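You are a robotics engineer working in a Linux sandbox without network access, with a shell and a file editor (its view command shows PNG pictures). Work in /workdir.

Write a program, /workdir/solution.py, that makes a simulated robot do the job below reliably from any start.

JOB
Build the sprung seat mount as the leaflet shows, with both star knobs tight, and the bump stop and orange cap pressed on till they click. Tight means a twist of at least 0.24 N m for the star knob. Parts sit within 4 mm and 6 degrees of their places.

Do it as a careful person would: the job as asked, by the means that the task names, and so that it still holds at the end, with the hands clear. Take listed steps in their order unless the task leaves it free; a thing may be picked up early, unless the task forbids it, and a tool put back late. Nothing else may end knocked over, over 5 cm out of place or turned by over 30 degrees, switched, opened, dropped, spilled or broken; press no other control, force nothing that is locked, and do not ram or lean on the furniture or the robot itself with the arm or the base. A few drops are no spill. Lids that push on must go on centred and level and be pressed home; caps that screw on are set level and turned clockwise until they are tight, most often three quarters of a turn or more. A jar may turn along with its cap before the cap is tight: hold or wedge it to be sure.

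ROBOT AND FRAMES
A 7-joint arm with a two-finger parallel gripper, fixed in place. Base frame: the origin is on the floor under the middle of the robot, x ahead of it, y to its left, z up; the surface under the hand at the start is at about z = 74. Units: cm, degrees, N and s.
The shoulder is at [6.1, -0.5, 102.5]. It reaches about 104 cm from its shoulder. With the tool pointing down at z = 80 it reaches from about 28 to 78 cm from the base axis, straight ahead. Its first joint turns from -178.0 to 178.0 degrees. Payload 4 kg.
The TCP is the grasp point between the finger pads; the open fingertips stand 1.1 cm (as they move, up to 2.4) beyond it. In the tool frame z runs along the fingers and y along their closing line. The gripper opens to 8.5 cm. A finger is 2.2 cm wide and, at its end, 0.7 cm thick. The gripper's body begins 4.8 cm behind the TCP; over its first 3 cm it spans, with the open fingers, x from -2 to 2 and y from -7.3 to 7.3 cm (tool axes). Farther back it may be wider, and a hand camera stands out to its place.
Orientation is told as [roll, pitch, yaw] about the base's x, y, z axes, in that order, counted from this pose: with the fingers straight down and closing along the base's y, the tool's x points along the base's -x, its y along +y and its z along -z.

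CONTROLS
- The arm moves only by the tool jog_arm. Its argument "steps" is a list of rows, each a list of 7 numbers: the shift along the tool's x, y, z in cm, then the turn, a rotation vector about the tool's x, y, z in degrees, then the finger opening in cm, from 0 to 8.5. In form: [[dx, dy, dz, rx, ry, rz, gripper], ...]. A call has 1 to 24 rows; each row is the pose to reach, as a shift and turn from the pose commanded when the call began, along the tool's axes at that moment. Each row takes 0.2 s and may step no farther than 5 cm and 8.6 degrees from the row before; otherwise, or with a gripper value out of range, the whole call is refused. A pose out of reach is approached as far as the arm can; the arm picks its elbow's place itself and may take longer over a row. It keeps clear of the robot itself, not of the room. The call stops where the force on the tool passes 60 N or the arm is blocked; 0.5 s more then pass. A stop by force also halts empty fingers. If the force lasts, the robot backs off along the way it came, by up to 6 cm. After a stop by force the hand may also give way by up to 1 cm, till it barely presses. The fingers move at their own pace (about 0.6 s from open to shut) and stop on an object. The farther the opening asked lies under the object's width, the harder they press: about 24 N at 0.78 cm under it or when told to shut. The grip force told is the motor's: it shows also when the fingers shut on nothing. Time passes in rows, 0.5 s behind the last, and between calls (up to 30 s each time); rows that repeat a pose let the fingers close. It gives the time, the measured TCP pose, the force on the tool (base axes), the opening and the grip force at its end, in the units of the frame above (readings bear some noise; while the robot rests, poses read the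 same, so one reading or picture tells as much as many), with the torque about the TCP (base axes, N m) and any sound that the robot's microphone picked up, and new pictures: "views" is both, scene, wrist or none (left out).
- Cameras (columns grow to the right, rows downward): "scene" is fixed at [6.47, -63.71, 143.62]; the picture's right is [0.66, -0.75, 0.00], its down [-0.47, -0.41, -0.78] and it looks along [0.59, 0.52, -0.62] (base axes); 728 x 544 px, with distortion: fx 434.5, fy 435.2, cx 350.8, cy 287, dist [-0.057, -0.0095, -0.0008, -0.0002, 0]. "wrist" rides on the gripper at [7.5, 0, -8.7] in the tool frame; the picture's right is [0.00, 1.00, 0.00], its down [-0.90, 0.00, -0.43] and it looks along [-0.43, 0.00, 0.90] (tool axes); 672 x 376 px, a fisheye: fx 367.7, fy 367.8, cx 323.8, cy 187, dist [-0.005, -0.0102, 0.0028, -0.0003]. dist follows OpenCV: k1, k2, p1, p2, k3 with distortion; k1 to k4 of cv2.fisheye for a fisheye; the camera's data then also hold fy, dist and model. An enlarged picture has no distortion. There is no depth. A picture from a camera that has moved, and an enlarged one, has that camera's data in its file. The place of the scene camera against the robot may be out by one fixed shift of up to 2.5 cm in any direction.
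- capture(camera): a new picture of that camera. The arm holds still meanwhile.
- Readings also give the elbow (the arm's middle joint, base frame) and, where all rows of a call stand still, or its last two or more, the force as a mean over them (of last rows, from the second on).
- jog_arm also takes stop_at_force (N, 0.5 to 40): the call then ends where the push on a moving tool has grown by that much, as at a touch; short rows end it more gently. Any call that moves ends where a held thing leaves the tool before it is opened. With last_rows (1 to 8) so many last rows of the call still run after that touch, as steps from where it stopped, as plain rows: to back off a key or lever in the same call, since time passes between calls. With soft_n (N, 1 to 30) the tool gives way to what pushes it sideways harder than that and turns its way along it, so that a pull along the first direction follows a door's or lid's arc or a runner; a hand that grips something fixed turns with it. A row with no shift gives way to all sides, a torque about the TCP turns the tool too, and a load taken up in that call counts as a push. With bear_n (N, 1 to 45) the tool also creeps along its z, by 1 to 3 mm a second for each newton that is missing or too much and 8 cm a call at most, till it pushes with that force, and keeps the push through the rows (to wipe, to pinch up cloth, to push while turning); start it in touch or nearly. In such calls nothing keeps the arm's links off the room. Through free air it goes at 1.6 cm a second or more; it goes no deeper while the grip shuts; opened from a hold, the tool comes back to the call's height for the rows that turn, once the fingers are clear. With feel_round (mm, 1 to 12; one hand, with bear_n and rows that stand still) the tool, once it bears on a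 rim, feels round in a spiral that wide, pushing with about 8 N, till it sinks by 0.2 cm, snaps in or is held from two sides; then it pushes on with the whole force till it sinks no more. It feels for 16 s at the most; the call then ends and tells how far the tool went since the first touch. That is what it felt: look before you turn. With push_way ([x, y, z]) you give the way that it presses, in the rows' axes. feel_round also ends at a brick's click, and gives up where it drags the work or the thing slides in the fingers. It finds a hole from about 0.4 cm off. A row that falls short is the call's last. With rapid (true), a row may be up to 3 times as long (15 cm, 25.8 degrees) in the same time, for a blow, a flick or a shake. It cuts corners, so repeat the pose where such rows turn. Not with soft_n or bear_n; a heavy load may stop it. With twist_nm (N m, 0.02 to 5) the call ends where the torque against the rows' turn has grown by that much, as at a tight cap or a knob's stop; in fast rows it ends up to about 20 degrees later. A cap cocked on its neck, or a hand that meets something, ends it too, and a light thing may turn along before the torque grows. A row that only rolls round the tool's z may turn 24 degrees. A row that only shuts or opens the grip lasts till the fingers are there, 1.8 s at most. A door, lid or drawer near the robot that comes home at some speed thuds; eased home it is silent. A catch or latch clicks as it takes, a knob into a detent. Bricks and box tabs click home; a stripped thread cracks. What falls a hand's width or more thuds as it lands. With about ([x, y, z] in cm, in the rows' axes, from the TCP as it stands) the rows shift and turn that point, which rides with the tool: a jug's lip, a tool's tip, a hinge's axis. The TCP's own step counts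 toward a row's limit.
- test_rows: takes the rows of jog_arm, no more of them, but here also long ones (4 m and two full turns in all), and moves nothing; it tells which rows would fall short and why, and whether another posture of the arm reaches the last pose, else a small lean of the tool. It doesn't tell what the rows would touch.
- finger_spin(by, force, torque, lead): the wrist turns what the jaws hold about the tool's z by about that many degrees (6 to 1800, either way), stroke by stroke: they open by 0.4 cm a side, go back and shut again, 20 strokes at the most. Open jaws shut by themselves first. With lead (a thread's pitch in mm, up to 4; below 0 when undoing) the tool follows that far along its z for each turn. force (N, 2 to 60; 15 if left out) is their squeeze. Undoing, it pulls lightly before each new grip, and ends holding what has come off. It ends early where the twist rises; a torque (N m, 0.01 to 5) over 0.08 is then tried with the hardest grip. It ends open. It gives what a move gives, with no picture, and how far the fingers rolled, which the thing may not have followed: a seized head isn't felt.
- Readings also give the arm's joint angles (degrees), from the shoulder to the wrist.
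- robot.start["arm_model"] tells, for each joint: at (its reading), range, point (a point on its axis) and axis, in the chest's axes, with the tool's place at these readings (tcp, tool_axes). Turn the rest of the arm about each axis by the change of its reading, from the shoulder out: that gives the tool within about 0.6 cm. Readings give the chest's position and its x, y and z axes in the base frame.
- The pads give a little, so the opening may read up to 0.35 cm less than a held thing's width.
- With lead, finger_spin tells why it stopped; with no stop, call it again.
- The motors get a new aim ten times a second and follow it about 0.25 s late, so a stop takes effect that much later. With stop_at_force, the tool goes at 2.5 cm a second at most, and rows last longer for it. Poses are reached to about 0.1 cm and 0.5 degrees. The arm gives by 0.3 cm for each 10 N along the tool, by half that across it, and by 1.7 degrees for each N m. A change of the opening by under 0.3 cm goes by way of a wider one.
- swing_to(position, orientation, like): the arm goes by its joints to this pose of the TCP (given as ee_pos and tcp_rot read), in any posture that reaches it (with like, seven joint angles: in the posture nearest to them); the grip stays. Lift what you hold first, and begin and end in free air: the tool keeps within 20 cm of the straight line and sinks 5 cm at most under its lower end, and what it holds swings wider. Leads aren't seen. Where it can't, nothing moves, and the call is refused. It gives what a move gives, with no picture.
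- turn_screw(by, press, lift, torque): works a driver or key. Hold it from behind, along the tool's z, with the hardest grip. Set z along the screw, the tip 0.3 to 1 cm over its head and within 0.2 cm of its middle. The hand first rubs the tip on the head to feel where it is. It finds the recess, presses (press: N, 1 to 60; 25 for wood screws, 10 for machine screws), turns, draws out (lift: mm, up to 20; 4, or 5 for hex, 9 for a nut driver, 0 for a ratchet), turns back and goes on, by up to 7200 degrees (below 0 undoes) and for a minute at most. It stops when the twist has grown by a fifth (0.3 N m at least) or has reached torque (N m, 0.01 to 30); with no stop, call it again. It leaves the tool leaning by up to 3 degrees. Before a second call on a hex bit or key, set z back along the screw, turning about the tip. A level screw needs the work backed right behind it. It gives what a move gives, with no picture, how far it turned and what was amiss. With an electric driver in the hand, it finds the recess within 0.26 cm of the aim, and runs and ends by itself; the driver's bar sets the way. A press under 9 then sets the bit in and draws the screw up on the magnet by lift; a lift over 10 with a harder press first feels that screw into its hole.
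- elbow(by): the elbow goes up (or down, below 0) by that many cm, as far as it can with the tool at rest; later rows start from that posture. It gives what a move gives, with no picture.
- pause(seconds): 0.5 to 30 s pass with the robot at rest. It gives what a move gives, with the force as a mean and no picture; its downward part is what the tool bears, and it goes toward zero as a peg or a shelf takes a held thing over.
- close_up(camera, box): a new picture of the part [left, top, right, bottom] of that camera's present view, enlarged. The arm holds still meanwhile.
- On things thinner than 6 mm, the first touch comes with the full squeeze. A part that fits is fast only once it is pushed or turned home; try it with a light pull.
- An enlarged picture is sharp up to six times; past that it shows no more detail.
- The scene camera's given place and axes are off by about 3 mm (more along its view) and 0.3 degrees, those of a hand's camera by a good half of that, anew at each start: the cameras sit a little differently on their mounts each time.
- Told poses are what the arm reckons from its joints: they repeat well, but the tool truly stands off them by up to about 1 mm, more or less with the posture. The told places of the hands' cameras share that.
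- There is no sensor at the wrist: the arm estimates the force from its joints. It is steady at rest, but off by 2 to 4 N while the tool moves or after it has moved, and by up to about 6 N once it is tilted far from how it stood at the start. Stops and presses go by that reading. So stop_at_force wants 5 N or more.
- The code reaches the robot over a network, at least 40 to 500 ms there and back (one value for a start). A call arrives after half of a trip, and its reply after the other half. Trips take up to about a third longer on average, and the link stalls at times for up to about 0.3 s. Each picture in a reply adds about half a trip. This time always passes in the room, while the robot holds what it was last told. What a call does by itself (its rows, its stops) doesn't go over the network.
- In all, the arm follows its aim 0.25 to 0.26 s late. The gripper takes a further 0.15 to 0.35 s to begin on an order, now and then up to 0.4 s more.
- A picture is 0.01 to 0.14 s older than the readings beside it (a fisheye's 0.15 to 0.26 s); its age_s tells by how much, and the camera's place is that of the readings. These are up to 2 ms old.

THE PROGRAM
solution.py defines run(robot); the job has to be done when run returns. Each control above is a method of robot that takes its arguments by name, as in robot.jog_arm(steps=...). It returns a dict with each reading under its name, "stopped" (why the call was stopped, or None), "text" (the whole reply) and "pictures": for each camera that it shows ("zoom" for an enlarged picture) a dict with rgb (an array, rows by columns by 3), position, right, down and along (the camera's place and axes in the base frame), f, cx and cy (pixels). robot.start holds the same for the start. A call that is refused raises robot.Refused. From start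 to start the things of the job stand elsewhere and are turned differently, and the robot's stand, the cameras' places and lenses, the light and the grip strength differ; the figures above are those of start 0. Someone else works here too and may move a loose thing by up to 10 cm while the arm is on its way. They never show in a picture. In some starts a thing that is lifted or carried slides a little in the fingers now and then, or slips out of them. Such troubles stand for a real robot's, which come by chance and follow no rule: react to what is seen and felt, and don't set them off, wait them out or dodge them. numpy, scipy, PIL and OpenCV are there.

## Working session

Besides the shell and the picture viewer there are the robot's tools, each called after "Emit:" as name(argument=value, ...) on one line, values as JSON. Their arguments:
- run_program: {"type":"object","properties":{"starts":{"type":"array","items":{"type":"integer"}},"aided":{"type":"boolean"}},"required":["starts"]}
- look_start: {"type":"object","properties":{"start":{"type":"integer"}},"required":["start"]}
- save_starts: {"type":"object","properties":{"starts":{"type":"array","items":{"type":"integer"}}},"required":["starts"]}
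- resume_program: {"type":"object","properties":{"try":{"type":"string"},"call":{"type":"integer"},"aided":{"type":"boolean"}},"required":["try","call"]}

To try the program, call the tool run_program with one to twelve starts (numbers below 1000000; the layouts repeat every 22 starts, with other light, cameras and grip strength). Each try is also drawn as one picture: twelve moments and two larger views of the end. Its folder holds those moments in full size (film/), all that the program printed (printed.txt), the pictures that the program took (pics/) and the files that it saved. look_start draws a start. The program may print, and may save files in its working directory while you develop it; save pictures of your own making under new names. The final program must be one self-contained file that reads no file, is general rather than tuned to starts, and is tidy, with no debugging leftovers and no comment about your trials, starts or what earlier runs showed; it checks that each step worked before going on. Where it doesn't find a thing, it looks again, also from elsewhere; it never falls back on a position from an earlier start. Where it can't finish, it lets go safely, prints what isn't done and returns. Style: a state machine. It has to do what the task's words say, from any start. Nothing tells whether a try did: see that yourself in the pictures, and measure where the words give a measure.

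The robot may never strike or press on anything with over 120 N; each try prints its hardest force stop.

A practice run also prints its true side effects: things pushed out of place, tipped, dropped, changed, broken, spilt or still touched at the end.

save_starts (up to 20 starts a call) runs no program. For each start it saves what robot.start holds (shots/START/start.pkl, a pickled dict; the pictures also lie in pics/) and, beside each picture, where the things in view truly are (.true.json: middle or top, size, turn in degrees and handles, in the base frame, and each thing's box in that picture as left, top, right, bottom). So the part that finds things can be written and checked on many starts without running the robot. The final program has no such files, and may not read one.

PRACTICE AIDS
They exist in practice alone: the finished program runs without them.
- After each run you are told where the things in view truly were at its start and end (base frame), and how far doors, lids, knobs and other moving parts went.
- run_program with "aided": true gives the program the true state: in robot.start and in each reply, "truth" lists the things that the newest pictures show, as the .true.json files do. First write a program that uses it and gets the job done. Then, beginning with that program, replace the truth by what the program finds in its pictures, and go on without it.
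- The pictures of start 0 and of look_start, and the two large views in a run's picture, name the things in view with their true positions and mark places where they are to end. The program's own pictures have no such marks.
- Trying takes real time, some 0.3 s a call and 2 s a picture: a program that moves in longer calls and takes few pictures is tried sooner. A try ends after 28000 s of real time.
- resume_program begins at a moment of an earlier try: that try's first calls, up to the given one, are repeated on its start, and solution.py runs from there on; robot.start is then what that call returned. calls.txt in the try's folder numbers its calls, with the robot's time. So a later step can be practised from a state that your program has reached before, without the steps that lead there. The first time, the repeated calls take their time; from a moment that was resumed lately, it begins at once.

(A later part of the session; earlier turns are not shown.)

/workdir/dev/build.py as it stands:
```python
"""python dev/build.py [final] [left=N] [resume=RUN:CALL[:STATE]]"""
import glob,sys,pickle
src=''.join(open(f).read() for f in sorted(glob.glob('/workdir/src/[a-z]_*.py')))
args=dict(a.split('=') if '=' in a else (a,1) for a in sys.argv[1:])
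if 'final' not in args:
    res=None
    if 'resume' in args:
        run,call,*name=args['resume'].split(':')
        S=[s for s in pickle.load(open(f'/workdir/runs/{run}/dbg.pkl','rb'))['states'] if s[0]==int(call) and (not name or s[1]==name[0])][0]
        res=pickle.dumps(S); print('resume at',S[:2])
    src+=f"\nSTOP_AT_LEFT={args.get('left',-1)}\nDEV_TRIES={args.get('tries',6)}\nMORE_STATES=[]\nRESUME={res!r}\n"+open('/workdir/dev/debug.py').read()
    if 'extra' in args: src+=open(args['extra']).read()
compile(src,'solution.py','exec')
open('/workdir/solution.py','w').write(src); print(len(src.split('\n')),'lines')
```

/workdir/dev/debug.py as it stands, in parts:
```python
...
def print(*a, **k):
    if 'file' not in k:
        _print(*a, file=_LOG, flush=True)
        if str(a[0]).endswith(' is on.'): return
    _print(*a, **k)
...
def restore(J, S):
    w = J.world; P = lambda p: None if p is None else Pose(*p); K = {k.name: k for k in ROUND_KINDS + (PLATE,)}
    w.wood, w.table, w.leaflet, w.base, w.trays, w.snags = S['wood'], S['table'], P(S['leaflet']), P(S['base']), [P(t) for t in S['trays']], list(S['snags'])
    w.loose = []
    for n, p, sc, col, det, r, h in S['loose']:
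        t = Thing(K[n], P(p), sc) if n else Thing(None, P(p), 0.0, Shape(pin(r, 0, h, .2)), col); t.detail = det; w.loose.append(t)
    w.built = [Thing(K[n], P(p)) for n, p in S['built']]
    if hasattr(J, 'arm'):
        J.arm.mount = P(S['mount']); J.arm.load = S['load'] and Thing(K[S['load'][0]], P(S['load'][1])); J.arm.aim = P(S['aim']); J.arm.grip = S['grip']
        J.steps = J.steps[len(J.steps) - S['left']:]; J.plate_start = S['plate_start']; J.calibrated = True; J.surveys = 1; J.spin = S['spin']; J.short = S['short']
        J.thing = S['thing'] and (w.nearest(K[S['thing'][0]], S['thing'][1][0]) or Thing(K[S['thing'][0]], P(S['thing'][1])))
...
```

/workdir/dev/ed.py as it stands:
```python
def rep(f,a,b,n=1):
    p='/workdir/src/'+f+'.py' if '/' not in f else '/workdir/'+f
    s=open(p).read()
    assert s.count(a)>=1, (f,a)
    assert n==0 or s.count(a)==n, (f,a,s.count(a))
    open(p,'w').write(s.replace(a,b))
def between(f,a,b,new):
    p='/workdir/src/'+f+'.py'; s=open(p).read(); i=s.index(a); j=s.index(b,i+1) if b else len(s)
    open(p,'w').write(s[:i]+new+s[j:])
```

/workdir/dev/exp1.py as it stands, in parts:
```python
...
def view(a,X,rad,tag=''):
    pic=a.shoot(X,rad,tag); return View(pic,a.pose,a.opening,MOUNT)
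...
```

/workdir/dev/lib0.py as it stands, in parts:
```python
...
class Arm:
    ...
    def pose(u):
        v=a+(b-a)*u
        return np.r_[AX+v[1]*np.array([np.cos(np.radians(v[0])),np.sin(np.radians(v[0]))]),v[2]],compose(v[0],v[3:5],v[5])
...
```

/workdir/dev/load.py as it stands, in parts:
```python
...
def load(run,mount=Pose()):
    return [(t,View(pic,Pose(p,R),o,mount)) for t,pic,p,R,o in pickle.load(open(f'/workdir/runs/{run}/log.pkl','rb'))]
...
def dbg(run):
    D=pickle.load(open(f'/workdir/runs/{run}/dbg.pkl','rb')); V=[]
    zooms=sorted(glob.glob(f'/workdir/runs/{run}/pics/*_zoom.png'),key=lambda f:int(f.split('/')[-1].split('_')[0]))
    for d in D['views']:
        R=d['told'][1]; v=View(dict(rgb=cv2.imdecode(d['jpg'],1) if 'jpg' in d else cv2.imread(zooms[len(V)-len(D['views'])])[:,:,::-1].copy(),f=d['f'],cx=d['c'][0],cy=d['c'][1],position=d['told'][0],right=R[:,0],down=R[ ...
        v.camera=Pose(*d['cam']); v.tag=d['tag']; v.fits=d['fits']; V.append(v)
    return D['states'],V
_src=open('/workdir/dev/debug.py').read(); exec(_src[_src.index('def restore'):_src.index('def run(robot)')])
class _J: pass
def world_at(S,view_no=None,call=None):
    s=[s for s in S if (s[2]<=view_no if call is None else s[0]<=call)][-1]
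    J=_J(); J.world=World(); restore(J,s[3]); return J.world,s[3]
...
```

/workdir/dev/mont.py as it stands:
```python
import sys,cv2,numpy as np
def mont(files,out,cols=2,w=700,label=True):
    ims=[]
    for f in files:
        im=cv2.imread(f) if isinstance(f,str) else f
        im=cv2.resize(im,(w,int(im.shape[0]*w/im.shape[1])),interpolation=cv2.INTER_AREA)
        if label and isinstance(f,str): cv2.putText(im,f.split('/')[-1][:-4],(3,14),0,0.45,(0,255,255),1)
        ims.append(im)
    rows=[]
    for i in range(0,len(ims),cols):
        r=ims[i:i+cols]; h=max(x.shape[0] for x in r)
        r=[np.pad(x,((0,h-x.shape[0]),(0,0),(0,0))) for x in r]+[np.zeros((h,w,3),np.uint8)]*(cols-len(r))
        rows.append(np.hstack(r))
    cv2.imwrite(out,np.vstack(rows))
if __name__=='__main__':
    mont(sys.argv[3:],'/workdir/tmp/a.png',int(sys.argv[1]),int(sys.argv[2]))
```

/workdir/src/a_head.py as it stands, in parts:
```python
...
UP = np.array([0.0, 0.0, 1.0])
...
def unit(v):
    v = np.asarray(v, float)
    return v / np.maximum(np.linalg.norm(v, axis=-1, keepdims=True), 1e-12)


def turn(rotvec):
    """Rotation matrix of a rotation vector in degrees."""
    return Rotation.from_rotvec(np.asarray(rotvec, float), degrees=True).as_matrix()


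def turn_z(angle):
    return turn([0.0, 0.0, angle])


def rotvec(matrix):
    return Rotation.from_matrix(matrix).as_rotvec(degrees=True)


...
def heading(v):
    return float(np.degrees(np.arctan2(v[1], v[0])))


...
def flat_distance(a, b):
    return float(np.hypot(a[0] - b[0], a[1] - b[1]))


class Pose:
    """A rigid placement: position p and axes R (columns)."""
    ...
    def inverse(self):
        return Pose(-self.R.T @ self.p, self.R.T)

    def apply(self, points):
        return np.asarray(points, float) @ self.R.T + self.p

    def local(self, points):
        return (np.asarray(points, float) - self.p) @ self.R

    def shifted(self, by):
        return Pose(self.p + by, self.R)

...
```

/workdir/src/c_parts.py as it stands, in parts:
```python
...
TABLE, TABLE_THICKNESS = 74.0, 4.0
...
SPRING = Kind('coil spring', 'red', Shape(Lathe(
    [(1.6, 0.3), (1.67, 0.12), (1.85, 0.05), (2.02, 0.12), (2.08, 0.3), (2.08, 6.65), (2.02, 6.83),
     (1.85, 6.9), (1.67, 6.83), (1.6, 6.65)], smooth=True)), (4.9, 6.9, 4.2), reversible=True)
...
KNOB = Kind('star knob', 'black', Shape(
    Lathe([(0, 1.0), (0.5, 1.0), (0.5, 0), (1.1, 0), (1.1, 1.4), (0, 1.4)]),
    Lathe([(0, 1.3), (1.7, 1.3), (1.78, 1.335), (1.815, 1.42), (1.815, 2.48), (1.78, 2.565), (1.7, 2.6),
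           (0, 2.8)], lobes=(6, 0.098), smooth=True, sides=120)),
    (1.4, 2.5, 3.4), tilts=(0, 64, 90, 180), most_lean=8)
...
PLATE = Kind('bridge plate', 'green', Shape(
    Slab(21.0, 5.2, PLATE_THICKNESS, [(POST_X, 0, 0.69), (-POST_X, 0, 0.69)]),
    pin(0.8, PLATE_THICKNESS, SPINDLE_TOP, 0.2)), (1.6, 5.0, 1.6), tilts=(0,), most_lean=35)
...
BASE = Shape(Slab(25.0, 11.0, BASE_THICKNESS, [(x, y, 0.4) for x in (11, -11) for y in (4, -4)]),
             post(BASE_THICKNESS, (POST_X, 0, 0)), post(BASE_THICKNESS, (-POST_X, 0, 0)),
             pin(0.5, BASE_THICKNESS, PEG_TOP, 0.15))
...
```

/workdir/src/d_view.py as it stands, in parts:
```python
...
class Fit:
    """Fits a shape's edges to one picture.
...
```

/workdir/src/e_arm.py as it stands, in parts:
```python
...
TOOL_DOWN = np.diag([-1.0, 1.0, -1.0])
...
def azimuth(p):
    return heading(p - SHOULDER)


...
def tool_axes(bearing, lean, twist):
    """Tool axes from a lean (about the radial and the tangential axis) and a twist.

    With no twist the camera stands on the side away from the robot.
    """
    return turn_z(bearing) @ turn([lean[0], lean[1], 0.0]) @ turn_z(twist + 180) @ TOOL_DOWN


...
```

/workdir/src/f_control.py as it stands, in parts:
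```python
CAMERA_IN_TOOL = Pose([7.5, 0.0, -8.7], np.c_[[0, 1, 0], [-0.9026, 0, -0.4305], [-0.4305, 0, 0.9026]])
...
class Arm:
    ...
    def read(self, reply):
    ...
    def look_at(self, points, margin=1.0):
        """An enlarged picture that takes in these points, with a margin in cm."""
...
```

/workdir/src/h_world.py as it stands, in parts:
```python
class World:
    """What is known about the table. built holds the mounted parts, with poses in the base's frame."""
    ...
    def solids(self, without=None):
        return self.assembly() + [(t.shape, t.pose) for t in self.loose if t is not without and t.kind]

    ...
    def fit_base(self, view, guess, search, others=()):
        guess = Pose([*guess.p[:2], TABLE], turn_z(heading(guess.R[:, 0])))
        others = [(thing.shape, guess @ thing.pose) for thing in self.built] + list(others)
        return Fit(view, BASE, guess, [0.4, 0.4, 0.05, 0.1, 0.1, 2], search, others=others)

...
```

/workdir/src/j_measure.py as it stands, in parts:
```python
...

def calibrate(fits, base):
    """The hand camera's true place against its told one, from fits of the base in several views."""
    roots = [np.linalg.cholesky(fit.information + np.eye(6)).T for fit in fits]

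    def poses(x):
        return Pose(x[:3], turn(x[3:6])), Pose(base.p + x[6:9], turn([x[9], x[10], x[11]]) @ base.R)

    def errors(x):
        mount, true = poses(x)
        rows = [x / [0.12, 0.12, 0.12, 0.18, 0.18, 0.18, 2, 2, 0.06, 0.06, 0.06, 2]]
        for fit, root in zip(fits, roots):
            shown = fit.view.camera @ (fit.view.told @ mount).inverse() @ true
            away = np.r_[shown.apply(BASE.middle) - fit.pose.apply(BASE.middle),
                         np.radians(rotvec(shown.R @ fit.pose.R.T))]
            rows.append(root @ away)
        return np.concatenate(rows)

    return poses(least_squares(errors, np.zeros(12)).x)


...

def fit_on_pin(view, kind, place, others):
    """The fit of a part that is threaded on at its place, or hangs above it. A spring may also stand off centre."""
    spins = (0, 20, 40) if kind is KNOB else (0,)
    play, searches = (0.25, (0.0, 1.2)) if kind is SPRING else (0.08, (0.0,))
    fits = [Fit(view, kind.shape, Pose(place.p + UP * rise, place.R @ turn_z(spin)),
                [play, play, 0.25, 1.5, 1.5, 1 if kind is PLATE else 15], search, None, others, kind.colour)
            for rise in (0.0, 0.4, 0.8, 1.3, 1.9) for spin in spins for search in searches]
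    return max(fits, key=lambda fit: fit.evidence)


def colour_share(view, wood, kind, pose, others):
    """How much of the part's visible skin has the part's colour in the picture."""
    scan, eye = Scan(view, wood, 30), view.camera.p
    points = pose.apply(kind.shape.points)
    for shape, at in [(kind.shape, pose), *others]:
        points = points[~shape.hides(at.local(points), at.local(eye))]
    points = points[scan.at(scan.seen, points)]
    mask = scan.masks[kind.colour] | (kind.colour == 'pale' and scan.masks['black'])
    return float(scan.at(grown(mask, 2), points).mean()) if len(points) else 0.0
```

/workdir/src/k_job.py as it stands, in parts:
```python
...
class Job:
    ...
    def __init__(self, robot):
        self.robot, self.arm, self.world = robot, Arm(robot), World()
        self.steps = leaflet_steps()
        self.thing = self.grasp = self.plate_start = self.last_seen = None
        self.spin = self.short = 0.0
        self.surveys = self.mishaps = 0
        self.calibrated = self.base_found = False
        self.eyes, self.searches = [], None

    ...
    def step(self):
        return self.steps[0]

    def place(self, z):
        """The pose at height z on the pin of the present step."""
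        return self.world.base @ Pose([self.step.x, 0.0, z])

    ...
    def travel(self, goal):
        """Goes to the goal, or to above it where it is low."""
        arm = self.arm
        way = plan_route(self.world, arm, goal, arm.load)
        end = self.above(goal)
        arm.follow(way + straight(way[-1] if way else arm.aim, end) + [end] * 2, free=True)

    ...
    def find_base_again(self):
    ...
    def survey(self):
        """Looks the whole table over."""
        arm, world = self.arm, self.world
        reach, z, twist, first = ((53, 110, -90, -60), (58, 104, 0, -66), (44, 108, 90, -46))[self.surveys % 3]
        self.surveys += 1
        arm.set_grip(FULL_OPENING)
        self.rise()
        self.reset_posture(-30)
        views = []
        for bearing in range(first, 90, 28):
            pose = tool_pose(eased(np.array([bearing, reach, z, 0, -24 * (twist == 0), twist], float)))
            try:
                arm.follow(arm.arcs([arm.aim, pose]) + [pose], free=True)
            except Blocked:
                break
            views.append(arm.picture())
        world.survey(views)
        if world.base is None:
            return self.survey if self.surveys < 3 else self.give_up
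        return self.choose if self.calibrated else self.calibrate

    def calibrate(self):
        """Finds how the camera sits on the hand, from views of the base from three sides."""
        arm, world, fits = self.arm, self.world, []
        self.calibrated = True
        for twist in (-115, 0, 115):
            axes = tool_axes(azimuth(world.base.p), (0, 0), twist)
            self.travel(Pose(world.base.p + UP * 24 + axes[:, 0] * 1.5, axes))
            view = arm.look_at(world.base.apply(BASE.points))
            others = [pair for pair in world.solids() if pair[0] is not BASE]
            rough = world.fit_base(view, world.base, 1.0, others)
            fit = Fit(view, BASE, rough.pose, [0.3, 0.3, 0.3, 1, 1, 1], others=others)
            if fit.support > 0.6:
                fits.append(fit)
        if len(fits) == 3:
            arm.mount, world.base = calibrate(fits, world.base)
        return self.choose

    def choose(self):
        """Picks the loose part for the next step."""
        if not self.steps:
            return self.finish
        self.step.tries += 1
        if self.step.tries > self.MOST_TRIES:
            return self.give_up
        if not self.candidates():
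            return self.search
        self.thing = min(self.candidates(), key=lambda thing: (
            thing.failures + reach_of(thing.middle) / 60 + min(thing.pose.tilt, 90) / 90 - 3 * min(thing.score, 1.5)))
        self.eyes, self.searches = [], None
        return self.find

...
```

```bash
cd /workdir; cat dev/ed.py; ls shots | wc -l; ls shots | tr '\n' ' '; cat src/f_control.py; cat dev/regress.py
```

```text
def rep(f,a,b,n=1):
    p='/workdir/src/'+f+'.py' if '/' not in f else '/workdir/'+f
    s=open(p).read()
    assert s.count(a)>=1, (f,a)
    assert n==0 or s.count(a)==n, (f,a,s.count(a))
    open(p,'w').write(s.replace(a,b))
def between(f,a,b,new):
    p='/workdir/src/'+f+'.py'; s=open(p).read(); i=s.index(a); j=s.index(b,i+1) if b else len(s)
    open(p,'w').write(s[:i]+new+s[j:])
20
0 1 10 11 12 13 14 15 16 17 18 19 2 3 4 5 6 7 8 9 

CAMERA_IN_TOOL = Pose([7.5, 0.0, -8.7], np.c_[[0, 1, 0], [-0.9026, 0, -0.4305], [-0.4305, 0, 0.9026]])
FISHEYE_F, FISHEYE_CENTRE, FISHEYE_SIZE = 367.7, np.array([323.8, 187.0]), np.array([672, 376])
WIDE = (74, 0, 574, 376)
STIFFNESS = 28.0


def between(a, b, share):
    return Pose(a.p + (b.p - a.p) * share, turn(rotvec(b.R @ a.R.T) * share) @ a.R)


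def apart(a, b):
    return np.linalg.norm(b.p - a.p) > 0.02 or np.linalg.norm(rotvec(b.R @ a.R.T)) > 0.1


def straight(a, b, step=4.6):
    """Poses on the straight way from a to b, no farther apart than one row may go."""
    count = int(np.ceil(max(np.linalg.norm(b.p - a.p) / step, np.linalg.norm(rotvec(b.R @ a.R.T)) / 8, 1)))
    return [between(a, b, (k + 1) / count) for k in range(count)]


class Lost(Exception):
    """The part has left the fingers."""


class Blocked(Exception):
    """A move through what should be free air was stopped."""


class Arm:
    """The robot's controls in terms of poses.

    pose is measured and aim is commanded. load is the Thing in the fingers, in the tool frame.
    mount corrects the hand camera's told place.
    """

    def __init__(self, robot):
        self.robot = robot
        self.mount, self.load, self.sounds, self.idle_force = Pose(), None, '', 0.0
        self.read(robot.start)
        self.aim, self.grip = self.pose, min(self.opening, FULL_OPENING)

    def read(self, reply):
        axes = Rotation.from_euler('xyz', reply['tcp_rot'], degrees=True).as_matrix() @ TOOL_DOWN
        self.pose = Pose(reply['ee_pos'], axes)
        self.joints = np.array(reply['joint angles'])
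        self.opening, self.squeeze = reply['opening'], reply['grasp_force']
        self.force = np.array(reply.get('mean force', reply['contact_force']))
        self.stopped = reply['stopped']
        self.sounds += str(reply.get('heard', ''))

    def call(self, control, **arguments):
        """Runs a control that decides by itself where the tool ends."""
        self.read(getattr(self.robot, control)(**arguments))
        self.aim = self.pose

    @property
    def part(self):
        """The pose of the load."""
        return self.pose @ self.load.pose

    @property
    def push(self):
        return self.force[2] - self.idle_force

    @property
    def clicked(self):
        return 'snap' in self.sounds or 'click' in self.sounds

    # ---- moving

    def follow(self, poses, free=False, **options):
        """Runs through the poses; False if the call was stopped. free: nothing is to be touched."""
        for first in range(0, len(poses), 24):
            start, stretch = self.aim, poses[first:first + 24]
            rows = [[*start.local(q.p), *rotvec(start.R.T @ q.R), self.grip] for q in stretch]
            self.read(self.robot.jog_arm(steps=np.array(rows).tolist(), **options))
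            self.track(start, stretch[-1], free, 'bear_n' in options)
            self.check_load()
            if self.stopped and free:
                raise Blocked(self.stopped)
            if self.stopped:
                return False
        return True

    def track(self, start, end, free, bearing):
        """Works out the pose that the robot now holds as its aim."""
        self.aim, way = end, end.p - start.p
        if self.stopped or bearing:
            along = end.axis if bearing else unit(way)
            self.aim = end.shifted(along * (along @ (self.pose.p - end.p)))
        astray = np.linalg.norm(self.pose.p - self.aim.p) > (0.5 if free else 2.5)
        if astray or angle_between(self.pose.R[:, 0], self.aim.R[:, 0]) > 4 or (free and self.stopped):
            self.aim = self.pose
        elif free:
            self.aim = between(self.aim, self.pose, min(1.0, 0.3 + np.linalg.norm(way) / 40))

    def check_load(self):
        if self.load is not None and (self.squeeze < 4 or self.opening < self.grip + 0.12):
            self.read(self.robot.pause(seconds=0.6))
            if self.squeeze < 4 or self.opening < self.grip + 0.12:
                self.load, self.aim = None, self.pose
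                raise Lost()

    def line(self, goal, hold=0, step=4.6, **options):
        return self.follow(straight(self.aim, goal, step) + [goal] * hold, **options)

    def feel_to(self, goal, step=4.6, force=10, hold=0):
        """Goes there slowly; False if it touched something on the way."""
        return self.line(goal, hold, step, stop_at_force=force)

    def true_up(self, goal):
        """Makes up for it if the tool has ended beside the goal, and takes the force as zero."""
        error = goal.p - self.pose.p
        if 0.11 < np.linalg.norm(error[:2]) < 0.6:
            self.follow([self.aim.shifted(0.8 * error)] * 2)
        self.idle_force = self.force[2]

    def ease_off(self):
        """Takes the push off the tool."""
        for _ in range(3):
            if self.push > 3.5:
                self.line(self.aim.raised((self.push - 1.0) / STIFFNESS), hold=2)
        self.aim = self.aim.raised(self.pose.p[2] - self.aim.p[2])

    def press(self, force):
        """Pushes down bit by bit, till something clicks or up to this force."""
        for _ in range(16):
            if not self.clicked and self.push < force:
                self.line(self.aim.raised(-0.2), hold=2)

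    def feel_round(self, force):
        """Lets the load find its pin, and pushes it on with this force."""
        self.follow([self.aim] * 2, bear_n=force, feel_round=5, push_way=(-UP @ self.aim.R).tolist())
        self.aim = self.pose
        self.ease_off()

        self.grip = float(np.clip(opening, 0.0, FULL_OPENING))
        self.follow([self.aim])

    def let_go(self, opening):
        self.load = None
        self.set_grip(opening)

    def arcs(self, stops):
        """Poses on a way by these stops, round the first joint, that does not wind the wrist up."""
        marks = [tool_coordinates(stop) for stop in stops]
        marks[0][5] = self.joints[6] + wrap(marks[0][5] - self.joints[6])
        way = []
        for a, b in zip(marks, marks[1:]):
            count = len(straight(tool_pose(a), tool_pose(b)))
            while True:
                poses = [tool_pose(a + (b - a) * k / count) for k in range(count + 1)]
                if all(len(straight(p, q)) == 1 for p, q in zip(poses, poses[1:])):
                    break
                count += 1 + count // 12
            way += poses[1:]
        return way

    def swing(self, goal):
        """Goes there by the joints, into the posture with the elbow up."""
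        orientation = Rotation.from_matrix(goal.R @ TOOL_DOWN).as_euler('xyz', degrees=True)
        self.call('swing_to', position=goal.p.tolist(), orientation=orientation.tolist(),
                  like=joints_for(goal).tolist())
        self.check_load()

    # ---- looking

    def picture(self, box=WIDE):
        reply = self.robot.close_up(camera='wrist', box=[int(round(edge)) for edge in box])
        carried = [] if self.load is None else [(self.load.shape, self.part)]
        return View(reply['pictures']['zoom'], self.pose, self.opening, self.mount, carried)

    def look_at(self, points, margin=1.0):
        """An enlarged picture that takes in these points, with a margin in cm."""
        q = (self.pose @ CAMERA_IN_TOOL).local(points)
        off_axis = np.arctan2(np.hypot(q[:, 0], q[:, 1]), q[:, 2])
        pixels = np.clip(FISHEYE_CENTRE + FISHEYE_F * off_axis[:, None] * unit(q[:, :2]), 0, FISHEYE_SIZE)
        spare = FISHEYE_F * margin / np.linalg.norm(q, axis=1).mean()
        low, high = pixels.min(0), pixels.max(0)
        middle = np.clip((low + high) / 2, 40, FISHEYE_SIZE - 40)
        half = np.clip((high - low).max() / 2 + spare, 56, 280)
        half = np.minimum(half, np.minimum(middle, FISHEYE_SIZE - middle))
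        return self.picture([*(middle - half), *(middle + half)])
"""Replays the survey and the close looks of stored runs; prints what differs from the truth or from the run."""
exec(open('/workdir/dev/load.py').read())
from multiprocessing import Pool
sys.path.insert(0,'/workdir/tmp'); from truth import truth
def one(run):
    cv2.setNumThreads(1); S,V=dbg(run); out=[]; w=World(); t0=time.process_time()
    w.survey([v for v in V[:8] if v.tag.endswith('survey')]); T=truth(int(run.split('start')[1])%22); cpu=time.process_time()-t0
    used=set()
    for name,p in [(t['name'],np.array(t['centre'])) for t in T]:
        k=NAMES.get(name)
        if k is None: continue
        t=w.nearest(k,p)
        if t is None or flat_distance(t.middle,p)>1.5: out.append(f'MISS {name}')
        else:
            used.add(id(t))
            if t.pose.tilt>25: out.append(f'TILT {name} {t.pose.tilt:.0f}')
    out+=[f'extra {t.kind.name if t.kind else "?"+t.colour} {t.score:.2f}' for t in w.loose if id(t) not in used]
    for a,b in zip(S,S[1:]):
        if a[1]=='find' and b[1]=='approach':
            J=_J(); J.world=w=World(); restore(J,a[3])
            for n in range(a[2],b[2]): w.update(V[n])
            name,(p,R)=b[3]['thing']; k=NAMES[name]; t=w.nearest(k,p)
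            if t is None or np.linalg.norm(t.pose.p-p)>0.35 or angle_between(t.pose.axis,R[:,2])>6: out.append(f'FIND#{a[0]} {name} {t and (np.round(t.pose.p-p,1),round(t.pose.tilt),round(Pose(p,R).tilt))}')
    return f'{run} cpu {cpu:.0f} '+'; '.join(out)
if __name__=='__main__':
    runs=[r.split('/')[-1] for pat in sys.argv[1:] for r in sorted(glob.glob(f'/workdir/runs/{pat}_*'))]
    with Pool(2) as P:
        for r in P.imap(one,runs): print(r,flush=True)
```

```bash
cd /workdir; cat > tmp/t13.py <<'E'
exec(open('/workdir/dev/load.py').read())
for s in sorted(map(int,[d.split('/')[-1] for d in glob.glob('/workdir/shots/*')])):
    st=pickle.load(open(f'/workdir/shots/{s}/start.pkl','rb')); p=st['pictures']['wrist']
    tool=Pose(st['ee_pos'],Rotation.from_euler('xyz',st['tcp_rot'],degrees=True).as_matrix()@TOOL_DOWN)
    cam=tool.inverse()@Pose(p['position'],np.c_[p['right'],p['down'],p['along']])
    print(s,p['rgb'].shape,p['f'],p['cx'],p['cy'],cam.p,rotvec(cam.R@CAMERA_IN_TOOL.R.T),p.get('model'))
E
python tmp/t13.py; grep -n "CAMERA_IN_TOOL\|FISHEYE" src/*.py
```

```text
0 (376, 672, 3) 367.7 323.8 187.0 [ 7.55 -0.03 -8.68] [-0.011 -0.013  0.091] fisheye
1 (376, 672, 3) 367.7 323.8 187.0 [ 7.53  -0.035 -8.67 ] [-0.03  -0.039  0.097] fisheye
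2 (376, 672, 3) 367.7 323.8 187.0 [ 7.54   0.005 -8.7  ] [-0.019  0.008 -0.114] fisheye
3 (376, 672, 3) 367.7 323.8 187.0 [ 7.475  0.    -8.683] [-0.027  0.028  0.018] fisheye
4 (376, 672, 3) 367.7 323.8 187.0 [ 7.475 -0.012 -8.683] [0.154 0.005 0.064] fisheye
5 (376, 672, 3) 367.7 323.8 187.0 [ 7.49 -0.03 -8.69] [ 0.088 -0.008  0.036] fisheye
6 (376, 672, 3) 367.7 323.8 187.0 [ 7.55  0.01 -8.67] [ 0.062  0.062 -0.007] fisheye
7 (376, 672, 3) 367.7 323.8 187.0 [ 7.45 -0.03 -8.68] [-0.075  0.018 -0.093] fisheye
8 (376, 672, 3) 367.7 323.8 187.0 [ 7.56   0.016 -8.694] [-0.104 -0.028 -0.075] fisheye
9 (376, 672, 3) 367.7 323.8 187.0 [ 7.475 -0.015 -8.687] [ 0.047 -0.023 -0.017] fisheye
10 (376, 672, 3) 367.7 323.8 187.0 [ 7.51  0.04 -8.67] [ 0.04   0.051 -0.084] fisheye
11 (376, 672, 3) 367.7 323.8 187.0 [ 7.505 -0.037 -8.703] [-0.06   0.182 -0.052] fisheye
12 (376, 672, 3) 367.7 323.8 187.0 [ 7.5   0.05 -8.7 ] [0.004 0.087 0.031] fisheye
13 (376, 672, 3) 367.7 323.8 187.0 [ 7.47 -0.05 -8.68] [-0.143  0.056 -0.062] fisheye
14 (376, 672, 3) 367.7 323.8 187.0 [ 7.48  -0.057 -8.7  ] [-0.047  0.005 -0.037] fisheye
15 (376, 672, 3) 367.7 323.8 187.0 [ 7.5    0.042 -8.68 ] [ 0.161 -0.026 -0.009] fisheye
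16 (376, 672, 3) 367.7 323.8 187.0 [ 7.46 -0.01 -8.69] [ 0.037  0.064 -0.084] fisheye
17 (376, 672, 3) 367.7 323.8 187.0 [ 7.525  0.025 -8.683] [-0.092 -0.046  0.045] fisheye
18 (376, 672, 3) 367.7 323.8 187.0 [ 7.53   0.053 -8.68 ] [-0.057 -0.077  0.06 ] fisheye
19 (376, 672, 3) 367.7 323.8 187.0 [ 7.48  0.04 -8.69] [ 0.057 -0.074 -0.095] fisheye
src/f_control.py:3:CAMERA_IN_TOOL = Pose([7.5, 0.0, -8.7], np.c_[[0, 1, 0], [-0.9026, 0, -0.4305], [-0.4305, 0, 0.9026]])
src/f_control.py:4:FISHEYE_F, FISHEYE_CENTRE, FISHEYE_SIZE = 367.7, np.array([323.8, 187.0]), np.array([672, 376])
src/f_control.py:178:        q = (self.pose @ CAMERA_IN_TOOL).local(points)
src/f_control.py:180:        pixels = np.clip(FISHEYE_CENTRE + FISHEYE_F * off_axis[:, None] * unit(q[:, :2]), 0, FISHEYE_SIZE)
src/f_control.py:181:        spare = FISHEYE_F * margin / np.linalg.norm(q, axis=1).mean()
src/f_control.py:183:        middle = np.clip((low + high) / 2, 40, FISHEYE_SIZE - 40)
src/f_control.py:185:        half = np.minimum(half, np.minimum(middle, FISHEYE_SIZE - middle))
src/i_plan.py:182:        eye = tool.apply(CAMERA_IN_TOOL.p)
```

```bash
cd /workdir; cat > tmp/e1.py <<'E'
exec(open('/workdir/dev/ed.py').read())
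rep('j_measure','''def calibrate(fits, base):''','''def fit_base_freely(view, world):
    """The fit of the base that allows for a camera that is not where it is told to be."""
    others = [pair for pair in world.solids() if pair[0] is not BASE]
    rough = world.fit_base(view, world.base, 1.0, others).pose
    away = unit(rough.p - view.camera.p)
    fits = [Fit(view, BASE, rough.shifted(away * depth), [0.3, 0.3, 0.3, 1, 1, 1], 0.8, others=others)
            for depth in (0.0, -0.5, 0.5, -1.0, 1.0)]
    return max(fits, key=lambda fit: fit.evidence)


def calibrate(fits, base):''')
rep('j_measure','[0.12, 0.12, 0.12, 0.18, 0.18, 0.18, 2, 2, 0.06, 0.06, 0.06, 2]','[0.12, 0.12, 0.3, 0.18, 0.18, 0.18, 2, 2, 0.05, 0.06, 0.06, 2]')
between('j_measure','def fit_on_pin','def colour_share','''def fit_on_pin(view, kind, place, others):
    """The fit of a part that is threaded on at its place, or else hangs above it or stands off centre."""
    def best(play, search, rises):
        fits = [Fit(view, kind.shape, Pose(place.p + UP * rise, place.R @ turn_z(spin)),
                    [play, play, 0.25, 1.5, 1.5, 1 if kind is PLATE else 15], search, None, others, kind.colour)
                for rise in rises for spin in ((0, 20, 40) if kind is KNOB else (0,))]
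        return max(fits, key=lambda fit: fit.evidence)

    rises = (0.0, 0.4, 0.8, 1.3, 1.9)
    fit = best(0.25 if kind is SPRING else 0.08, 0.0, rises)
    if kind is SPRING or fit.agreement < 0.6:
        fit = max(fit, best(0.25, 1.2, (-0.4, *rises)), key=lambda fit: fit.evidence)
    return fit


''')
rep('k_job','''        self.calibrated = self.base_found = False
''','''        self.calibration_turns, self.base_found = [0, 20, -20], False
''')
rep('k_job','''        return self.choose if self.calibrated else self.calibrate
''','''        return self.choose
''')
between('k_job','    def calibrate(self):','        if not self.steps:','''    def calibrate(self):
        """Finds how the camera sits on the hand, from views of the base from three sides."""
        arm, world, fits = self.arm, self.world, []
        for twist in np.add([-115, 0, 115], self.calibration_turns.pop(0)):
            axes = tool_axes(azimuth(world.base.p), (0, 0), twist)
            self.travel(Pose(world.base.p + UP * 24 + axes[:, 0] * 1.5, axes))
            fit = fit_base_freely(arm.look_at(world.base.apply(BASE.points)), world)
            if fit.support > 0.6:
                fits.append(fit)
        if fits:
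            arm.mount, world.base = calibrate(fits, world.base)
        if len(fits) == 3:
            self.calibration_turns = []
        else:
            self.find_base_again()
        return self.choose

    def choose(self):
        """Picks the loose part for the next step."""
        if self.calibration_turns:
            return self.calibrate
''')
rep('dev/debug.py','J.calibrated = True','J.calibration_turns = []')
E
python tmp/e1.py
cat > tmp/t14.py <<'E'
exec(open('/workdir/dev/load.py').read())
from multiprocessing import Pool
def one(run):
    cv2.setNumThreads(1)
    try: S,V=dbg(run)
    except Exception as e: return f'{run} {e}'
    ns=[n for n,v in enumerate(V) if v.tag.endswith('calibrate')]
    if len(ns)!=3: return None
    w,_=world_at(S,ns[0]); t0=time.process_time()
    fits=[fit_base_freely(V[n],w) for n in ns]; cpu=time.process_time()-t0
    mount,base=calibrate([f for f in fits if f.support>0.6],w.base)
    old=Pose(*S[-1][3]['mount'])
    # residuals of later measurements with the new and the old mount
    out=[]
    for m in (old,mount):
        zs=[];ys=[]
        for n,v in enumerate(V):
            for k,p,R in v.fits:
                if v.tag.endswith('verify') and k in ('spring seat','guide bush','rebound buffer','seat flange'):
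                    q=(v.told@m).apply(v.camera.local(p)); zs.append(q[2]-74-{'spring seat':.8,'guide bush':7.6,'rebound buffer':10,'seat flange':11.7}[k])
                if v.tag.endswith('lift') and k in ('spring seat','guide bush','rebound buffer','seat flange'):
                    ys.append(v.tool.local((v.told@m).apply(v.camera.local(p)))[1])
        out+=[np.median(zs) if zs else np.nan,np.median(ys) if ys else np.nan]
    return run,[round(f.support,2) for f in fits],mount.p,old.p,base.p[2],np.array(out),cpu
if __name__=='__main__':
    runs=[r.split('/')[-1] for pat in sys.argv[1:] for r in sorted(glob.glob(f'/workdir/runs/{pat}_*'))]; A=[]
    with Pool(2) as P:
        for r in P.imap(one,runs):
            if r is None: continue
            if isinstance(r,str): print(r); continue
            print(r[0],r[1],r[2].round(2),r[3].round(2),round(r[4],2),r[5].round(2),round(r[6],1),flush=True); A.append(r[5])
    A=np.array(A)[:-1]; print(np.nanmean(A,0),np.nanstd(A,0))
E
python tmp/t14.py 023 024 027 035
```

```text
023_start0 [0.73, 0.75, 0.79] [0.02 0.2  0.02] [0.02 0.2  0.03] 73.93 [-0.01 -0.01 -0.   -0.01] 1.8
023_start1 [0.79, 0.83, 0.81] [0.06 0.02 0.16] [0.06 0.03 0.14] 74.08 [ 0.13 -0.01  0.11 -0.01] 1.8
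023_start15 [0.76, 0.85, 0.78] [-0.    0.1   0.22] [-0.    0.11  0.2 ] 74.08 [ 0.13 -0.03  0.1  -0.03] 1.9
023_start2 [0.83, 0.79, 0.83] [ 0.04  0.02 -0.19] [ 0.04  0.   -0.16] 73.92 [-0.1   0.01 -0.06  0.01] 1.9
023_start3 [0.82, 0.84, 0.82] [0.03 0.1  0.16] [0.01 0.03 0.09] 74.03 [0.06 0.02 0.01 0.02] 1.8
023_start7 [0.78, 0.76, 0.79] [ 0.25 -0.12 -0.27] [ 0.25 -0.14 -0.23] 73.91 [-0.12 -0.02 -0.08 -0.02] 1.8
024_start10 [0.77, 0.78, 0.78] [ 0.05  0.03 -0.35] [ 0.05  0.   -0.29] 73.83 [-0.2  -0.04 -0.14 -0.04] 1.9
024_start12 [0.79, 0.77, 0.83] [ 0.07 -0.17 -0.12] [ 0.07 -0.18 -0.1 ] 73.99 [-0.05  0.03 -0.03  0.03] 1.9
024_start17 [0.78, 0.75, 0.86] [ 0.08 -0.01  0.06] [ 0.08 -0.    0.05] 74.03 [0.03 0.02 0.01 0.02] 1.8
024_start4 [0.81, 0.82, 0.84] [-0.26 -0.13 -0.12] [-0.26 -0.14 -0.1 ] 73.95 [-0.04  0.04 -0.02  0.04] 1.8
024_start6 [0.8, 0.78, 0.83] [0.01 0.13 0.07] [0.01 0.13 0.07] 73.98 [-0.01  0.   -0.01 -0.  ] 1.9
024_start8 [0.74, 0.82, 0.82] [-0.1   0.07 -0.12] [-0.09  0.06 -0.1 ] 73.98 [-0.04 -0.03 -0.02 -0.03] 1.9
024_start9 [0.76, 0.77, 0.83] [-0.07  0.1   0.25] [-0.07  0.11  0.22] 74.08 [0.15 0.03 0.11 0.03] 2.0
027_start27 [0.75, 0.77, 0.8] [-0.   -0.1   0.32] [-0.   -0.08  0.28] 74.12 [ 0.22 -0.01  0.18 -0.01] 1.8
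027_start33 [0.78, 0.72, 0.83] [ 0.16 -0.03 -0.07] [ 0.16 -0.04 -0.06] 73.99 [-0.01  0.02 -0.    0.02] 1.9
027_start35 [0.81, 0.83, 0.83] [-0.04 -0.03 -0.15] [-0.04 -0.04 -0.12] 73.95 [-0.07 -0.   -0.04 -0.  ] 1.9
027_start36 [0.83, 0.83, 0.84] [ 0.1  -0.02 -0.21] [ 0.1  -0.04 -0.18] 73.87 [-0.16 -0.01 -0.12 -0.01] 1.8
027_start38 [0.8, 0.81, 0.79] [-0.12  0.08  0.1 ] [-0.12  0.08  0.09] 74.02 [0.01 0.   0.   0.  ] 1.9
027_start40 [0.73, 0.79, 0.83] [-0.   -0.17 -0.18] [-0.   -0.18 -0.16] 73.94 [-0.06  0.05 -0.04  0.05] 1.8
027_start41 [0.81, 0.81, 0.83] [-0.16  0.12 -0.01] [-0.15  0.11 -0.01] 73.93 [-0.07 -0.02 -0.07 -0.02] 1.9
035_start1005 [0.8, 0.85, 0.78] [-0.17  0.18 -0.49] [0. 0. 0.] 73.82 [-0.65  0.21 -0.14  0.01] 1.8
[-0.011  0.003 -0.006  0.002] [0.104 0.024 0.076 0.024]
```

```bash
cd /workdir; cat > tmp/e2.py <<'E'
exec(open('/workdir/dev/ed.py').read())
rep('j_measure','''    roots = [np.linalg.cholesky(fit.information + np.eye(6)).T for fit in fits]
''','''    roots = [np.linalg.cholesky(fit.information + np.eye(6)).T for fit in fits]
    base = on_table(base)
''')
rep('h_world','''        guess = Pose([*guess.p[:2], TABLE], turn_z(heading(guess.R[:, 0])))
''','''        guess = on_table(guess)
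''')
E
python tmp/e2.py; grep -n "on_table" src/*.py | head -30; tail -25 src/c_parts.py
```

```text
src/h_world.py:103:        on_table = np.zeros(top.shape, np.uint8)
src/h_world.py:104:        cv2.fillConvexPoly(on_table, cv2.convexHull(np.argwhere(top)[:, ::-1].astype(np.int32)), 1)
src/h_world.py:105:        self.find_leaflet(ground, on_table > 0)
src/h_world.py:107:        self.find_trays(scans, on_table > 0)
src/h_world.py:131:    def find_leaflet(self, ground, on_table):
src/h_world.py:133:        paper = (ground.looks > 0) * eroded(on_table, 3) * (1 - ground.share('wood', 'blue'))
src/h_world.py:139:    def find_trays(self, scans, on_table):
src/h_world.py:141:        blue, self.trays = rims.share('blue') * on_table, []
src/h_world.py:165:    def green_on_table(self, scans, z):
src/h_world.py:176:        overhead, green = self.green_on_table(scans, TABLE + BASE_THICKNESS)
src/h_world.py:191:        guess = on_table(guess)
src/h_world.py:199:        overhead, green = self.green_on_table(scans, TABLE + 1.5)
src/j_measure.py:18:    base = on_table(base)
def fingertip(opening):
    """How far the fingertips stand beyond the TCP at this opening."""
    return 1.1 + 1.3 * (np.sqrt(1 - ((opening / 2 - 0.48) / 5.7) ** 2) - 0.75) / 0.25


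def hand_boxes(opening):
    """Boxes (low corners, high corners) that enclose the hand, in the tool frame."""
    half, tip = opening / 2, fingertip(opening)
    finger = [((-1.1, half, tip - 1.2), (1.1, half + 0.75, tip)),
              ((-1.1, half, tip - 3.8), (1.1, half + 1.2, tip - 1.2)),
              ((-2.0, half, -6.0), (2.0, half + 3.1, tip - 3.7)),
              ((-2.0, 0.0, -10.0), (2.0, max(half + 3.1, 6.4), -4.8))]
    mirrored = [((a[0], -b[1], a[2]), (b[0], -a[1], b[2])) for a, b in finger]
    body = [((-4.4, -4.4, -36.0), (4.4, 4.4, -7.8)), ((-6.5, -2.0, -13.5), (-3.5, 2.0, -8.0)),
            ((4.0, -1.8, -12.5), (10.5, 1.8, -7.9)), ((3.0, -4.7, -19.0), (8.5, 4.7, -14.0))]
    boxes = np.array(finger + mirrored + body)
    return boxes[:, 0], boxes[:, 1]


FINGER_BOXES = 8


def box_corners(low, high):
    pick = np.array([[i & 1, i >> 1 & 1, i >> 2] for i in range(8)], bool)
    return np.where(pick, high[..., None, :], low[..., None, :])
```

```bash
cd /workdir; cat > tmp/e3.py <<'E'
exec(open('/workdir/dev/ed.py').read())
rep('j_measure','base = on_table(base)','base = laid_flat(base)')
rep('h_world','guess = on_table(guess)','guess = laid_flat(guess)')
rep('c_parts','''def fingertip(opening):''','''def laid_flat(pose):
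    """The same place and heading, level on the table top."""
    return Pose([*pose.p[:2], TABLE], turn_z(heading(pose.R[:, 0])))


def fingertip(opening):''')
E
python tmp/e3.py; python tmp/t14.py 023 024 027 035
```

```text
023_start0 [0.73, 0.75, 0.79] [ 0.02  0.23 -0.03] [0.02 0.2  0.03] 73.98 [-0.01 -0.01  0.05 -0.01] 1.8
023_start1 [0.79, 0.83, 0.81] [ 0.06 -0.    0.22] [0.06 0.03 0.14] 74.02 [ 0.13 -0.01  0.04 -0.01] 1.9
023_start15 [0.76, 0.85, 0.78] [-0.    0.06  0.3 ] [-0.    0.11  0.2 ] 73.99 [ 0.13 -0.03  0.02 -0.03] 1.8
023_start2 [0.83, 0.79, 0.83] [ 0.04  0.04 -0.24] [ 0.04  0.   -0.16] 73.98 [-0.1   0.01 -0.01  0.01] 1.9
023_start3 [0.82, 0.84, 0.82] [0.03 0.08 0.19] [0.01 0.03 0.09] 74.0 [ 0.06  0.02 -0.01  0.02] 1.9
023_start7 [0.78, 0.76, 0.79] [ 0.25 -0.08 -0.35] [ 0.25 -0.14 -0.23] 74.0 [-0.12 -0.02  0.01 -0.02] 1.9
024_start10 [0.77, 0.78, 0.78] [ 0.05  0.09 -0.48] [ 0.05  0.   -0.29] 73.98 [-0.2  -0.04  0.01 -0.04] 1.9
024_start12 [0.79, 0.77, 0.83] [ 0.07 -0.17 -0.13] [ 0.07 -0.18 -0.1 ] 74.0 [-0.05  0.03 -0.02  0.03] 1.9
024_start17 [0.78, 0.75, 0.86] [ 0.08 -0.01  0.08] [ 0.08 -0.    0.05] 74.01 [ 0.03  0.02 -0.    0.02] 1.9
024_start4 [0.81, 0.82, 0.84] [-0.26 -0.11 -0.16] [-0.26 -0.14 -0.1 ] 74.0 [-0.04  0.04  0.02  0.04] 2.0
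024_start6 [0.8, 0.78, 0.83] [0.01 0.13 0.05] [0.01 0.13 0.07] 73.99 [-0.01  0.    0.01 -0.  ] 1.8
024_start8 [0.74, 0.82, 0.82] [-0.09  0.08 -0.13] [-0.09  0.06 -0.1 ] 74.0 [-0.04 -0.03 -0.   -0.03] 1.9
024_start9 [0.76, 0.77, 0.83] [-0.07  0.06  0.32] [-0.07  0.11  0.22] 74.0 [0.15 0.03 0.03 0.03] 1.9
027_start27 [0.75, 0.77, 0.8] [-0.   -0.15  0.43] [-0.   -0.08  0.28] 74.0 [ 0.22 -0.01  0.06 -0.01] 1.9
027_start33 [0.78, 0.72, 0.83] [ 0.16 -0.02 -0.09] [ 0.16 -0.04 -0.06] 74.01 [-0.01  0.02  0.02  0.02] 1.9
027_start35 [0.81, 0.83, 0.83] [-0.04 -0.01 -0.19] [-0.04 -0.04 -0.12] 74.0 [-0.07 -0.    0.01 -0.01] 1.9
027_start36 [0.83, 0.83, 0.84] [ 0.1   0.03 -0.31] [ 0.1  -0.04 -0.18] 73.98 [-0.16 -0.01 -0.01 -0.01] 1.8
027_start38 [0.8, 0.81, 0.79] [-0.12  0.07  0.13] [-0.12  0.08  0.09] 73.99 [ 0.01  0.   -0.03  0.  ] 1.9
027_start40 [0.73, 0.79, 0.83] [-0.   -0.14 -0.24] [-0.   -0.18 -0.16] 74.01 [-0.06  0.05  0.03  0.05] 1.9
027_start41 [0.81, 0.81, 0.83] [-0.16  0.14 -0.06] [-0.15  0.11 -0.01] 73.99 [-0.07 -0.02 -0.01 -0.02] 1.9
035_start1005 [0.8, 0.85, 0.78] [-0.17  0.25 -0.62] [0. 0. 0.] 73.97 [-0.65  0.21  0.01  0.01] 1.8
[-0.011  0.003  0.01   0.002] [0.104 0.024 0.024 0.024]
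```

```bash
cd /workdir; cat > tmp/t15.py <<'E'
exec(open('/workdir/dev/load.py').read())
from multiprocessing import Pool
def one(a):
    run,dz=a
    cv2.setNumThreads(1); S,V=dbg(run); rng=np.random.default_rng(abs(hash(run))%1000)
    ns=[n for n,v in enumerate(V) if v.tag.endswith('calibrate')]
    w0,_=world_at(S,ns[0]); true,base=calibrate([fit_base_freely(V[n],w0) for n in ns],w0.base)
    err=Pose([*rng.choice([-.3,.3],2),dz],turn(rng.choice([-.35,.35],3)))
    for v in V[:ns[-1]+1]: v.told=v.told@true@err.inverse(); v.camera=v.told
    w=World(); w.survey([v for v in V[:8] if v.tag.endswith('survey')])
    if w.base is None: return f'{run} {dz} NO BASE'
    fits=[fit_base_freely(V[n],w) for n in ns]
    m,b=calibrate([f for f in fits if f.support>0.6],w.base)
    return f"{run} {dz} base off {flat_distance(w.base.p,base.p):.2f} trays {len(w.trays)} plate {any(t.kind is PLATE for t in w.loose)} n {sum(t.kind is not None for t in w.loose)}/{sum(t.kind is not None for t in w0.loose)} {[round(f.support,2) for f in fits]} {(m.p-err.p).round(2)} {rotvec(m.R@err.R.T).round(2)}"
if __name__=='__main__':
    runs=[r.split('/')[-1] for pat in sys.argv[1:] for r in sorted(glob.glob(f'/workdir/runs/{pat}_*'))]
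    with Pool(2) as P:
        for r in P.imap(one,[(r,dz) for r in runs for dz in (-1.1,1.1)]): print(r,flush=True)
E
python tmp/t15.py 024 035
```

```text
024_start10 -1.1 base off 0.96 trays 2 plate True n 16/16 [0.77, 0.79, 0.78] [-0.    0.   -0.01] [-0.   -0.    0.06]
024_start10 1.1 base off 0.08 trays 2 plate True n 15/16 [0.78, 0.78, 0.78] [-0.    0.03 -0.06] [ 0.01 -0.    0.05]
024_start12 -1.1 base off 0.89 trays 2 plate True n 15/16 [0.78, 0.77, 0.83] [-0.09 -0.03  0.05] [-0.    0.24 -0.49]
024_start12 1.1 base off 0.80 trays 2 plate True n 17/16 [0.78, 0.77, 0.83] [-0.09 -0.    0.  ] [ 0.    0.24 -0.49]
024_start17 -1.1 base off 0.59 trays 2 plate True n 16/16 [0.78, 0.75, 0.86] [-0.01  0.    0.01] [ 0.01  0.02 -0.01]
024_start17 1.1 base off 0.63 trays 2 plate True n 16/16 [0.76, 0.74, 0.86] [-0.01  0.04 -0.05] [ 0.03  0.03 -0.  ]
024_start4 -1.1 base off 0.93 trays 2 plate True n 17/16 [0.81, 0.82, 0.83] [ 0.   -0.01  0.01] [-0.    0.   -0.03]
024_start4 1.1 base off 0.08 trays 2 plate True n 16/16 [0.81, 0.82, 0.84] [ 0.    0.02 -0.04] [-0.    0.   -0.03]
024_start6 -1.1 base off 0.17 trays 2 plate True n 16/16 [0.8, 0.78, 0.83] [-0.06 -0.02  0.04] [ 0.    0.17 -0.35]
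024_start6 1.1 base off 0.93 trays 2 plate True n 16/16 [0.8, 0.79, 0.83] [-0.06  0.   -0.01] [-0.    0.17 -0.34]
024_start8 -1.1 base off 1.02 trays 2 plate True n 14/15 [0.75, 0.83, 0.82] [ 0.04  0.   -0.  ] [-0.   -0.11  0.26]
024_start8 1.1 base off 1.18 trays 2 plate True n 15/15 [0.75, 0.82, 0.82] [ 0.04  0.02 -0.05] [-0.   -0.12  0.26]
024_start9 -1.1 base off 0.11 trays 2 plate True n 17/16 [0.77, 0.76, 0.83] [-0.   -0.02  0.05] [ 0.   -0.01  0.07]
024_start9 1.1 base off 0.96 trays 2 plate True n 17/16 [0.77, 0.76, 0.84] [-0.  0. -0.] [ 0.   -0.01  0.07]
035_start1005 -1.1 base off 0.72 trays 2 plate True n 16/16 [0.81, 0.85, 0.78] [ 0.03  0.02 -0.02] [ 0.02 -0.08  0.2 ]
035_start1005 1.1 base off 0.69 trays 2 plate True n 16/16 [0.8, 0.85, 0.78] [ 0.03  0.05 -0.07] [ 0.02 -0.09  0.19]
```

```bash
cd /workdir; python dev/build.py final; python dev/lint.py; python dev/build.py tries=14; python -c "print([22*(5000+317*i)+i for i in range(11)])"
```

```text
2350 lines
defined once only: []
attrs never read: []
long: []
words: []
2465 lines
[110000, 116975, 123950, 130925, 137900, 144875, 151850, 158825, 165800, 172775, 179750]
```

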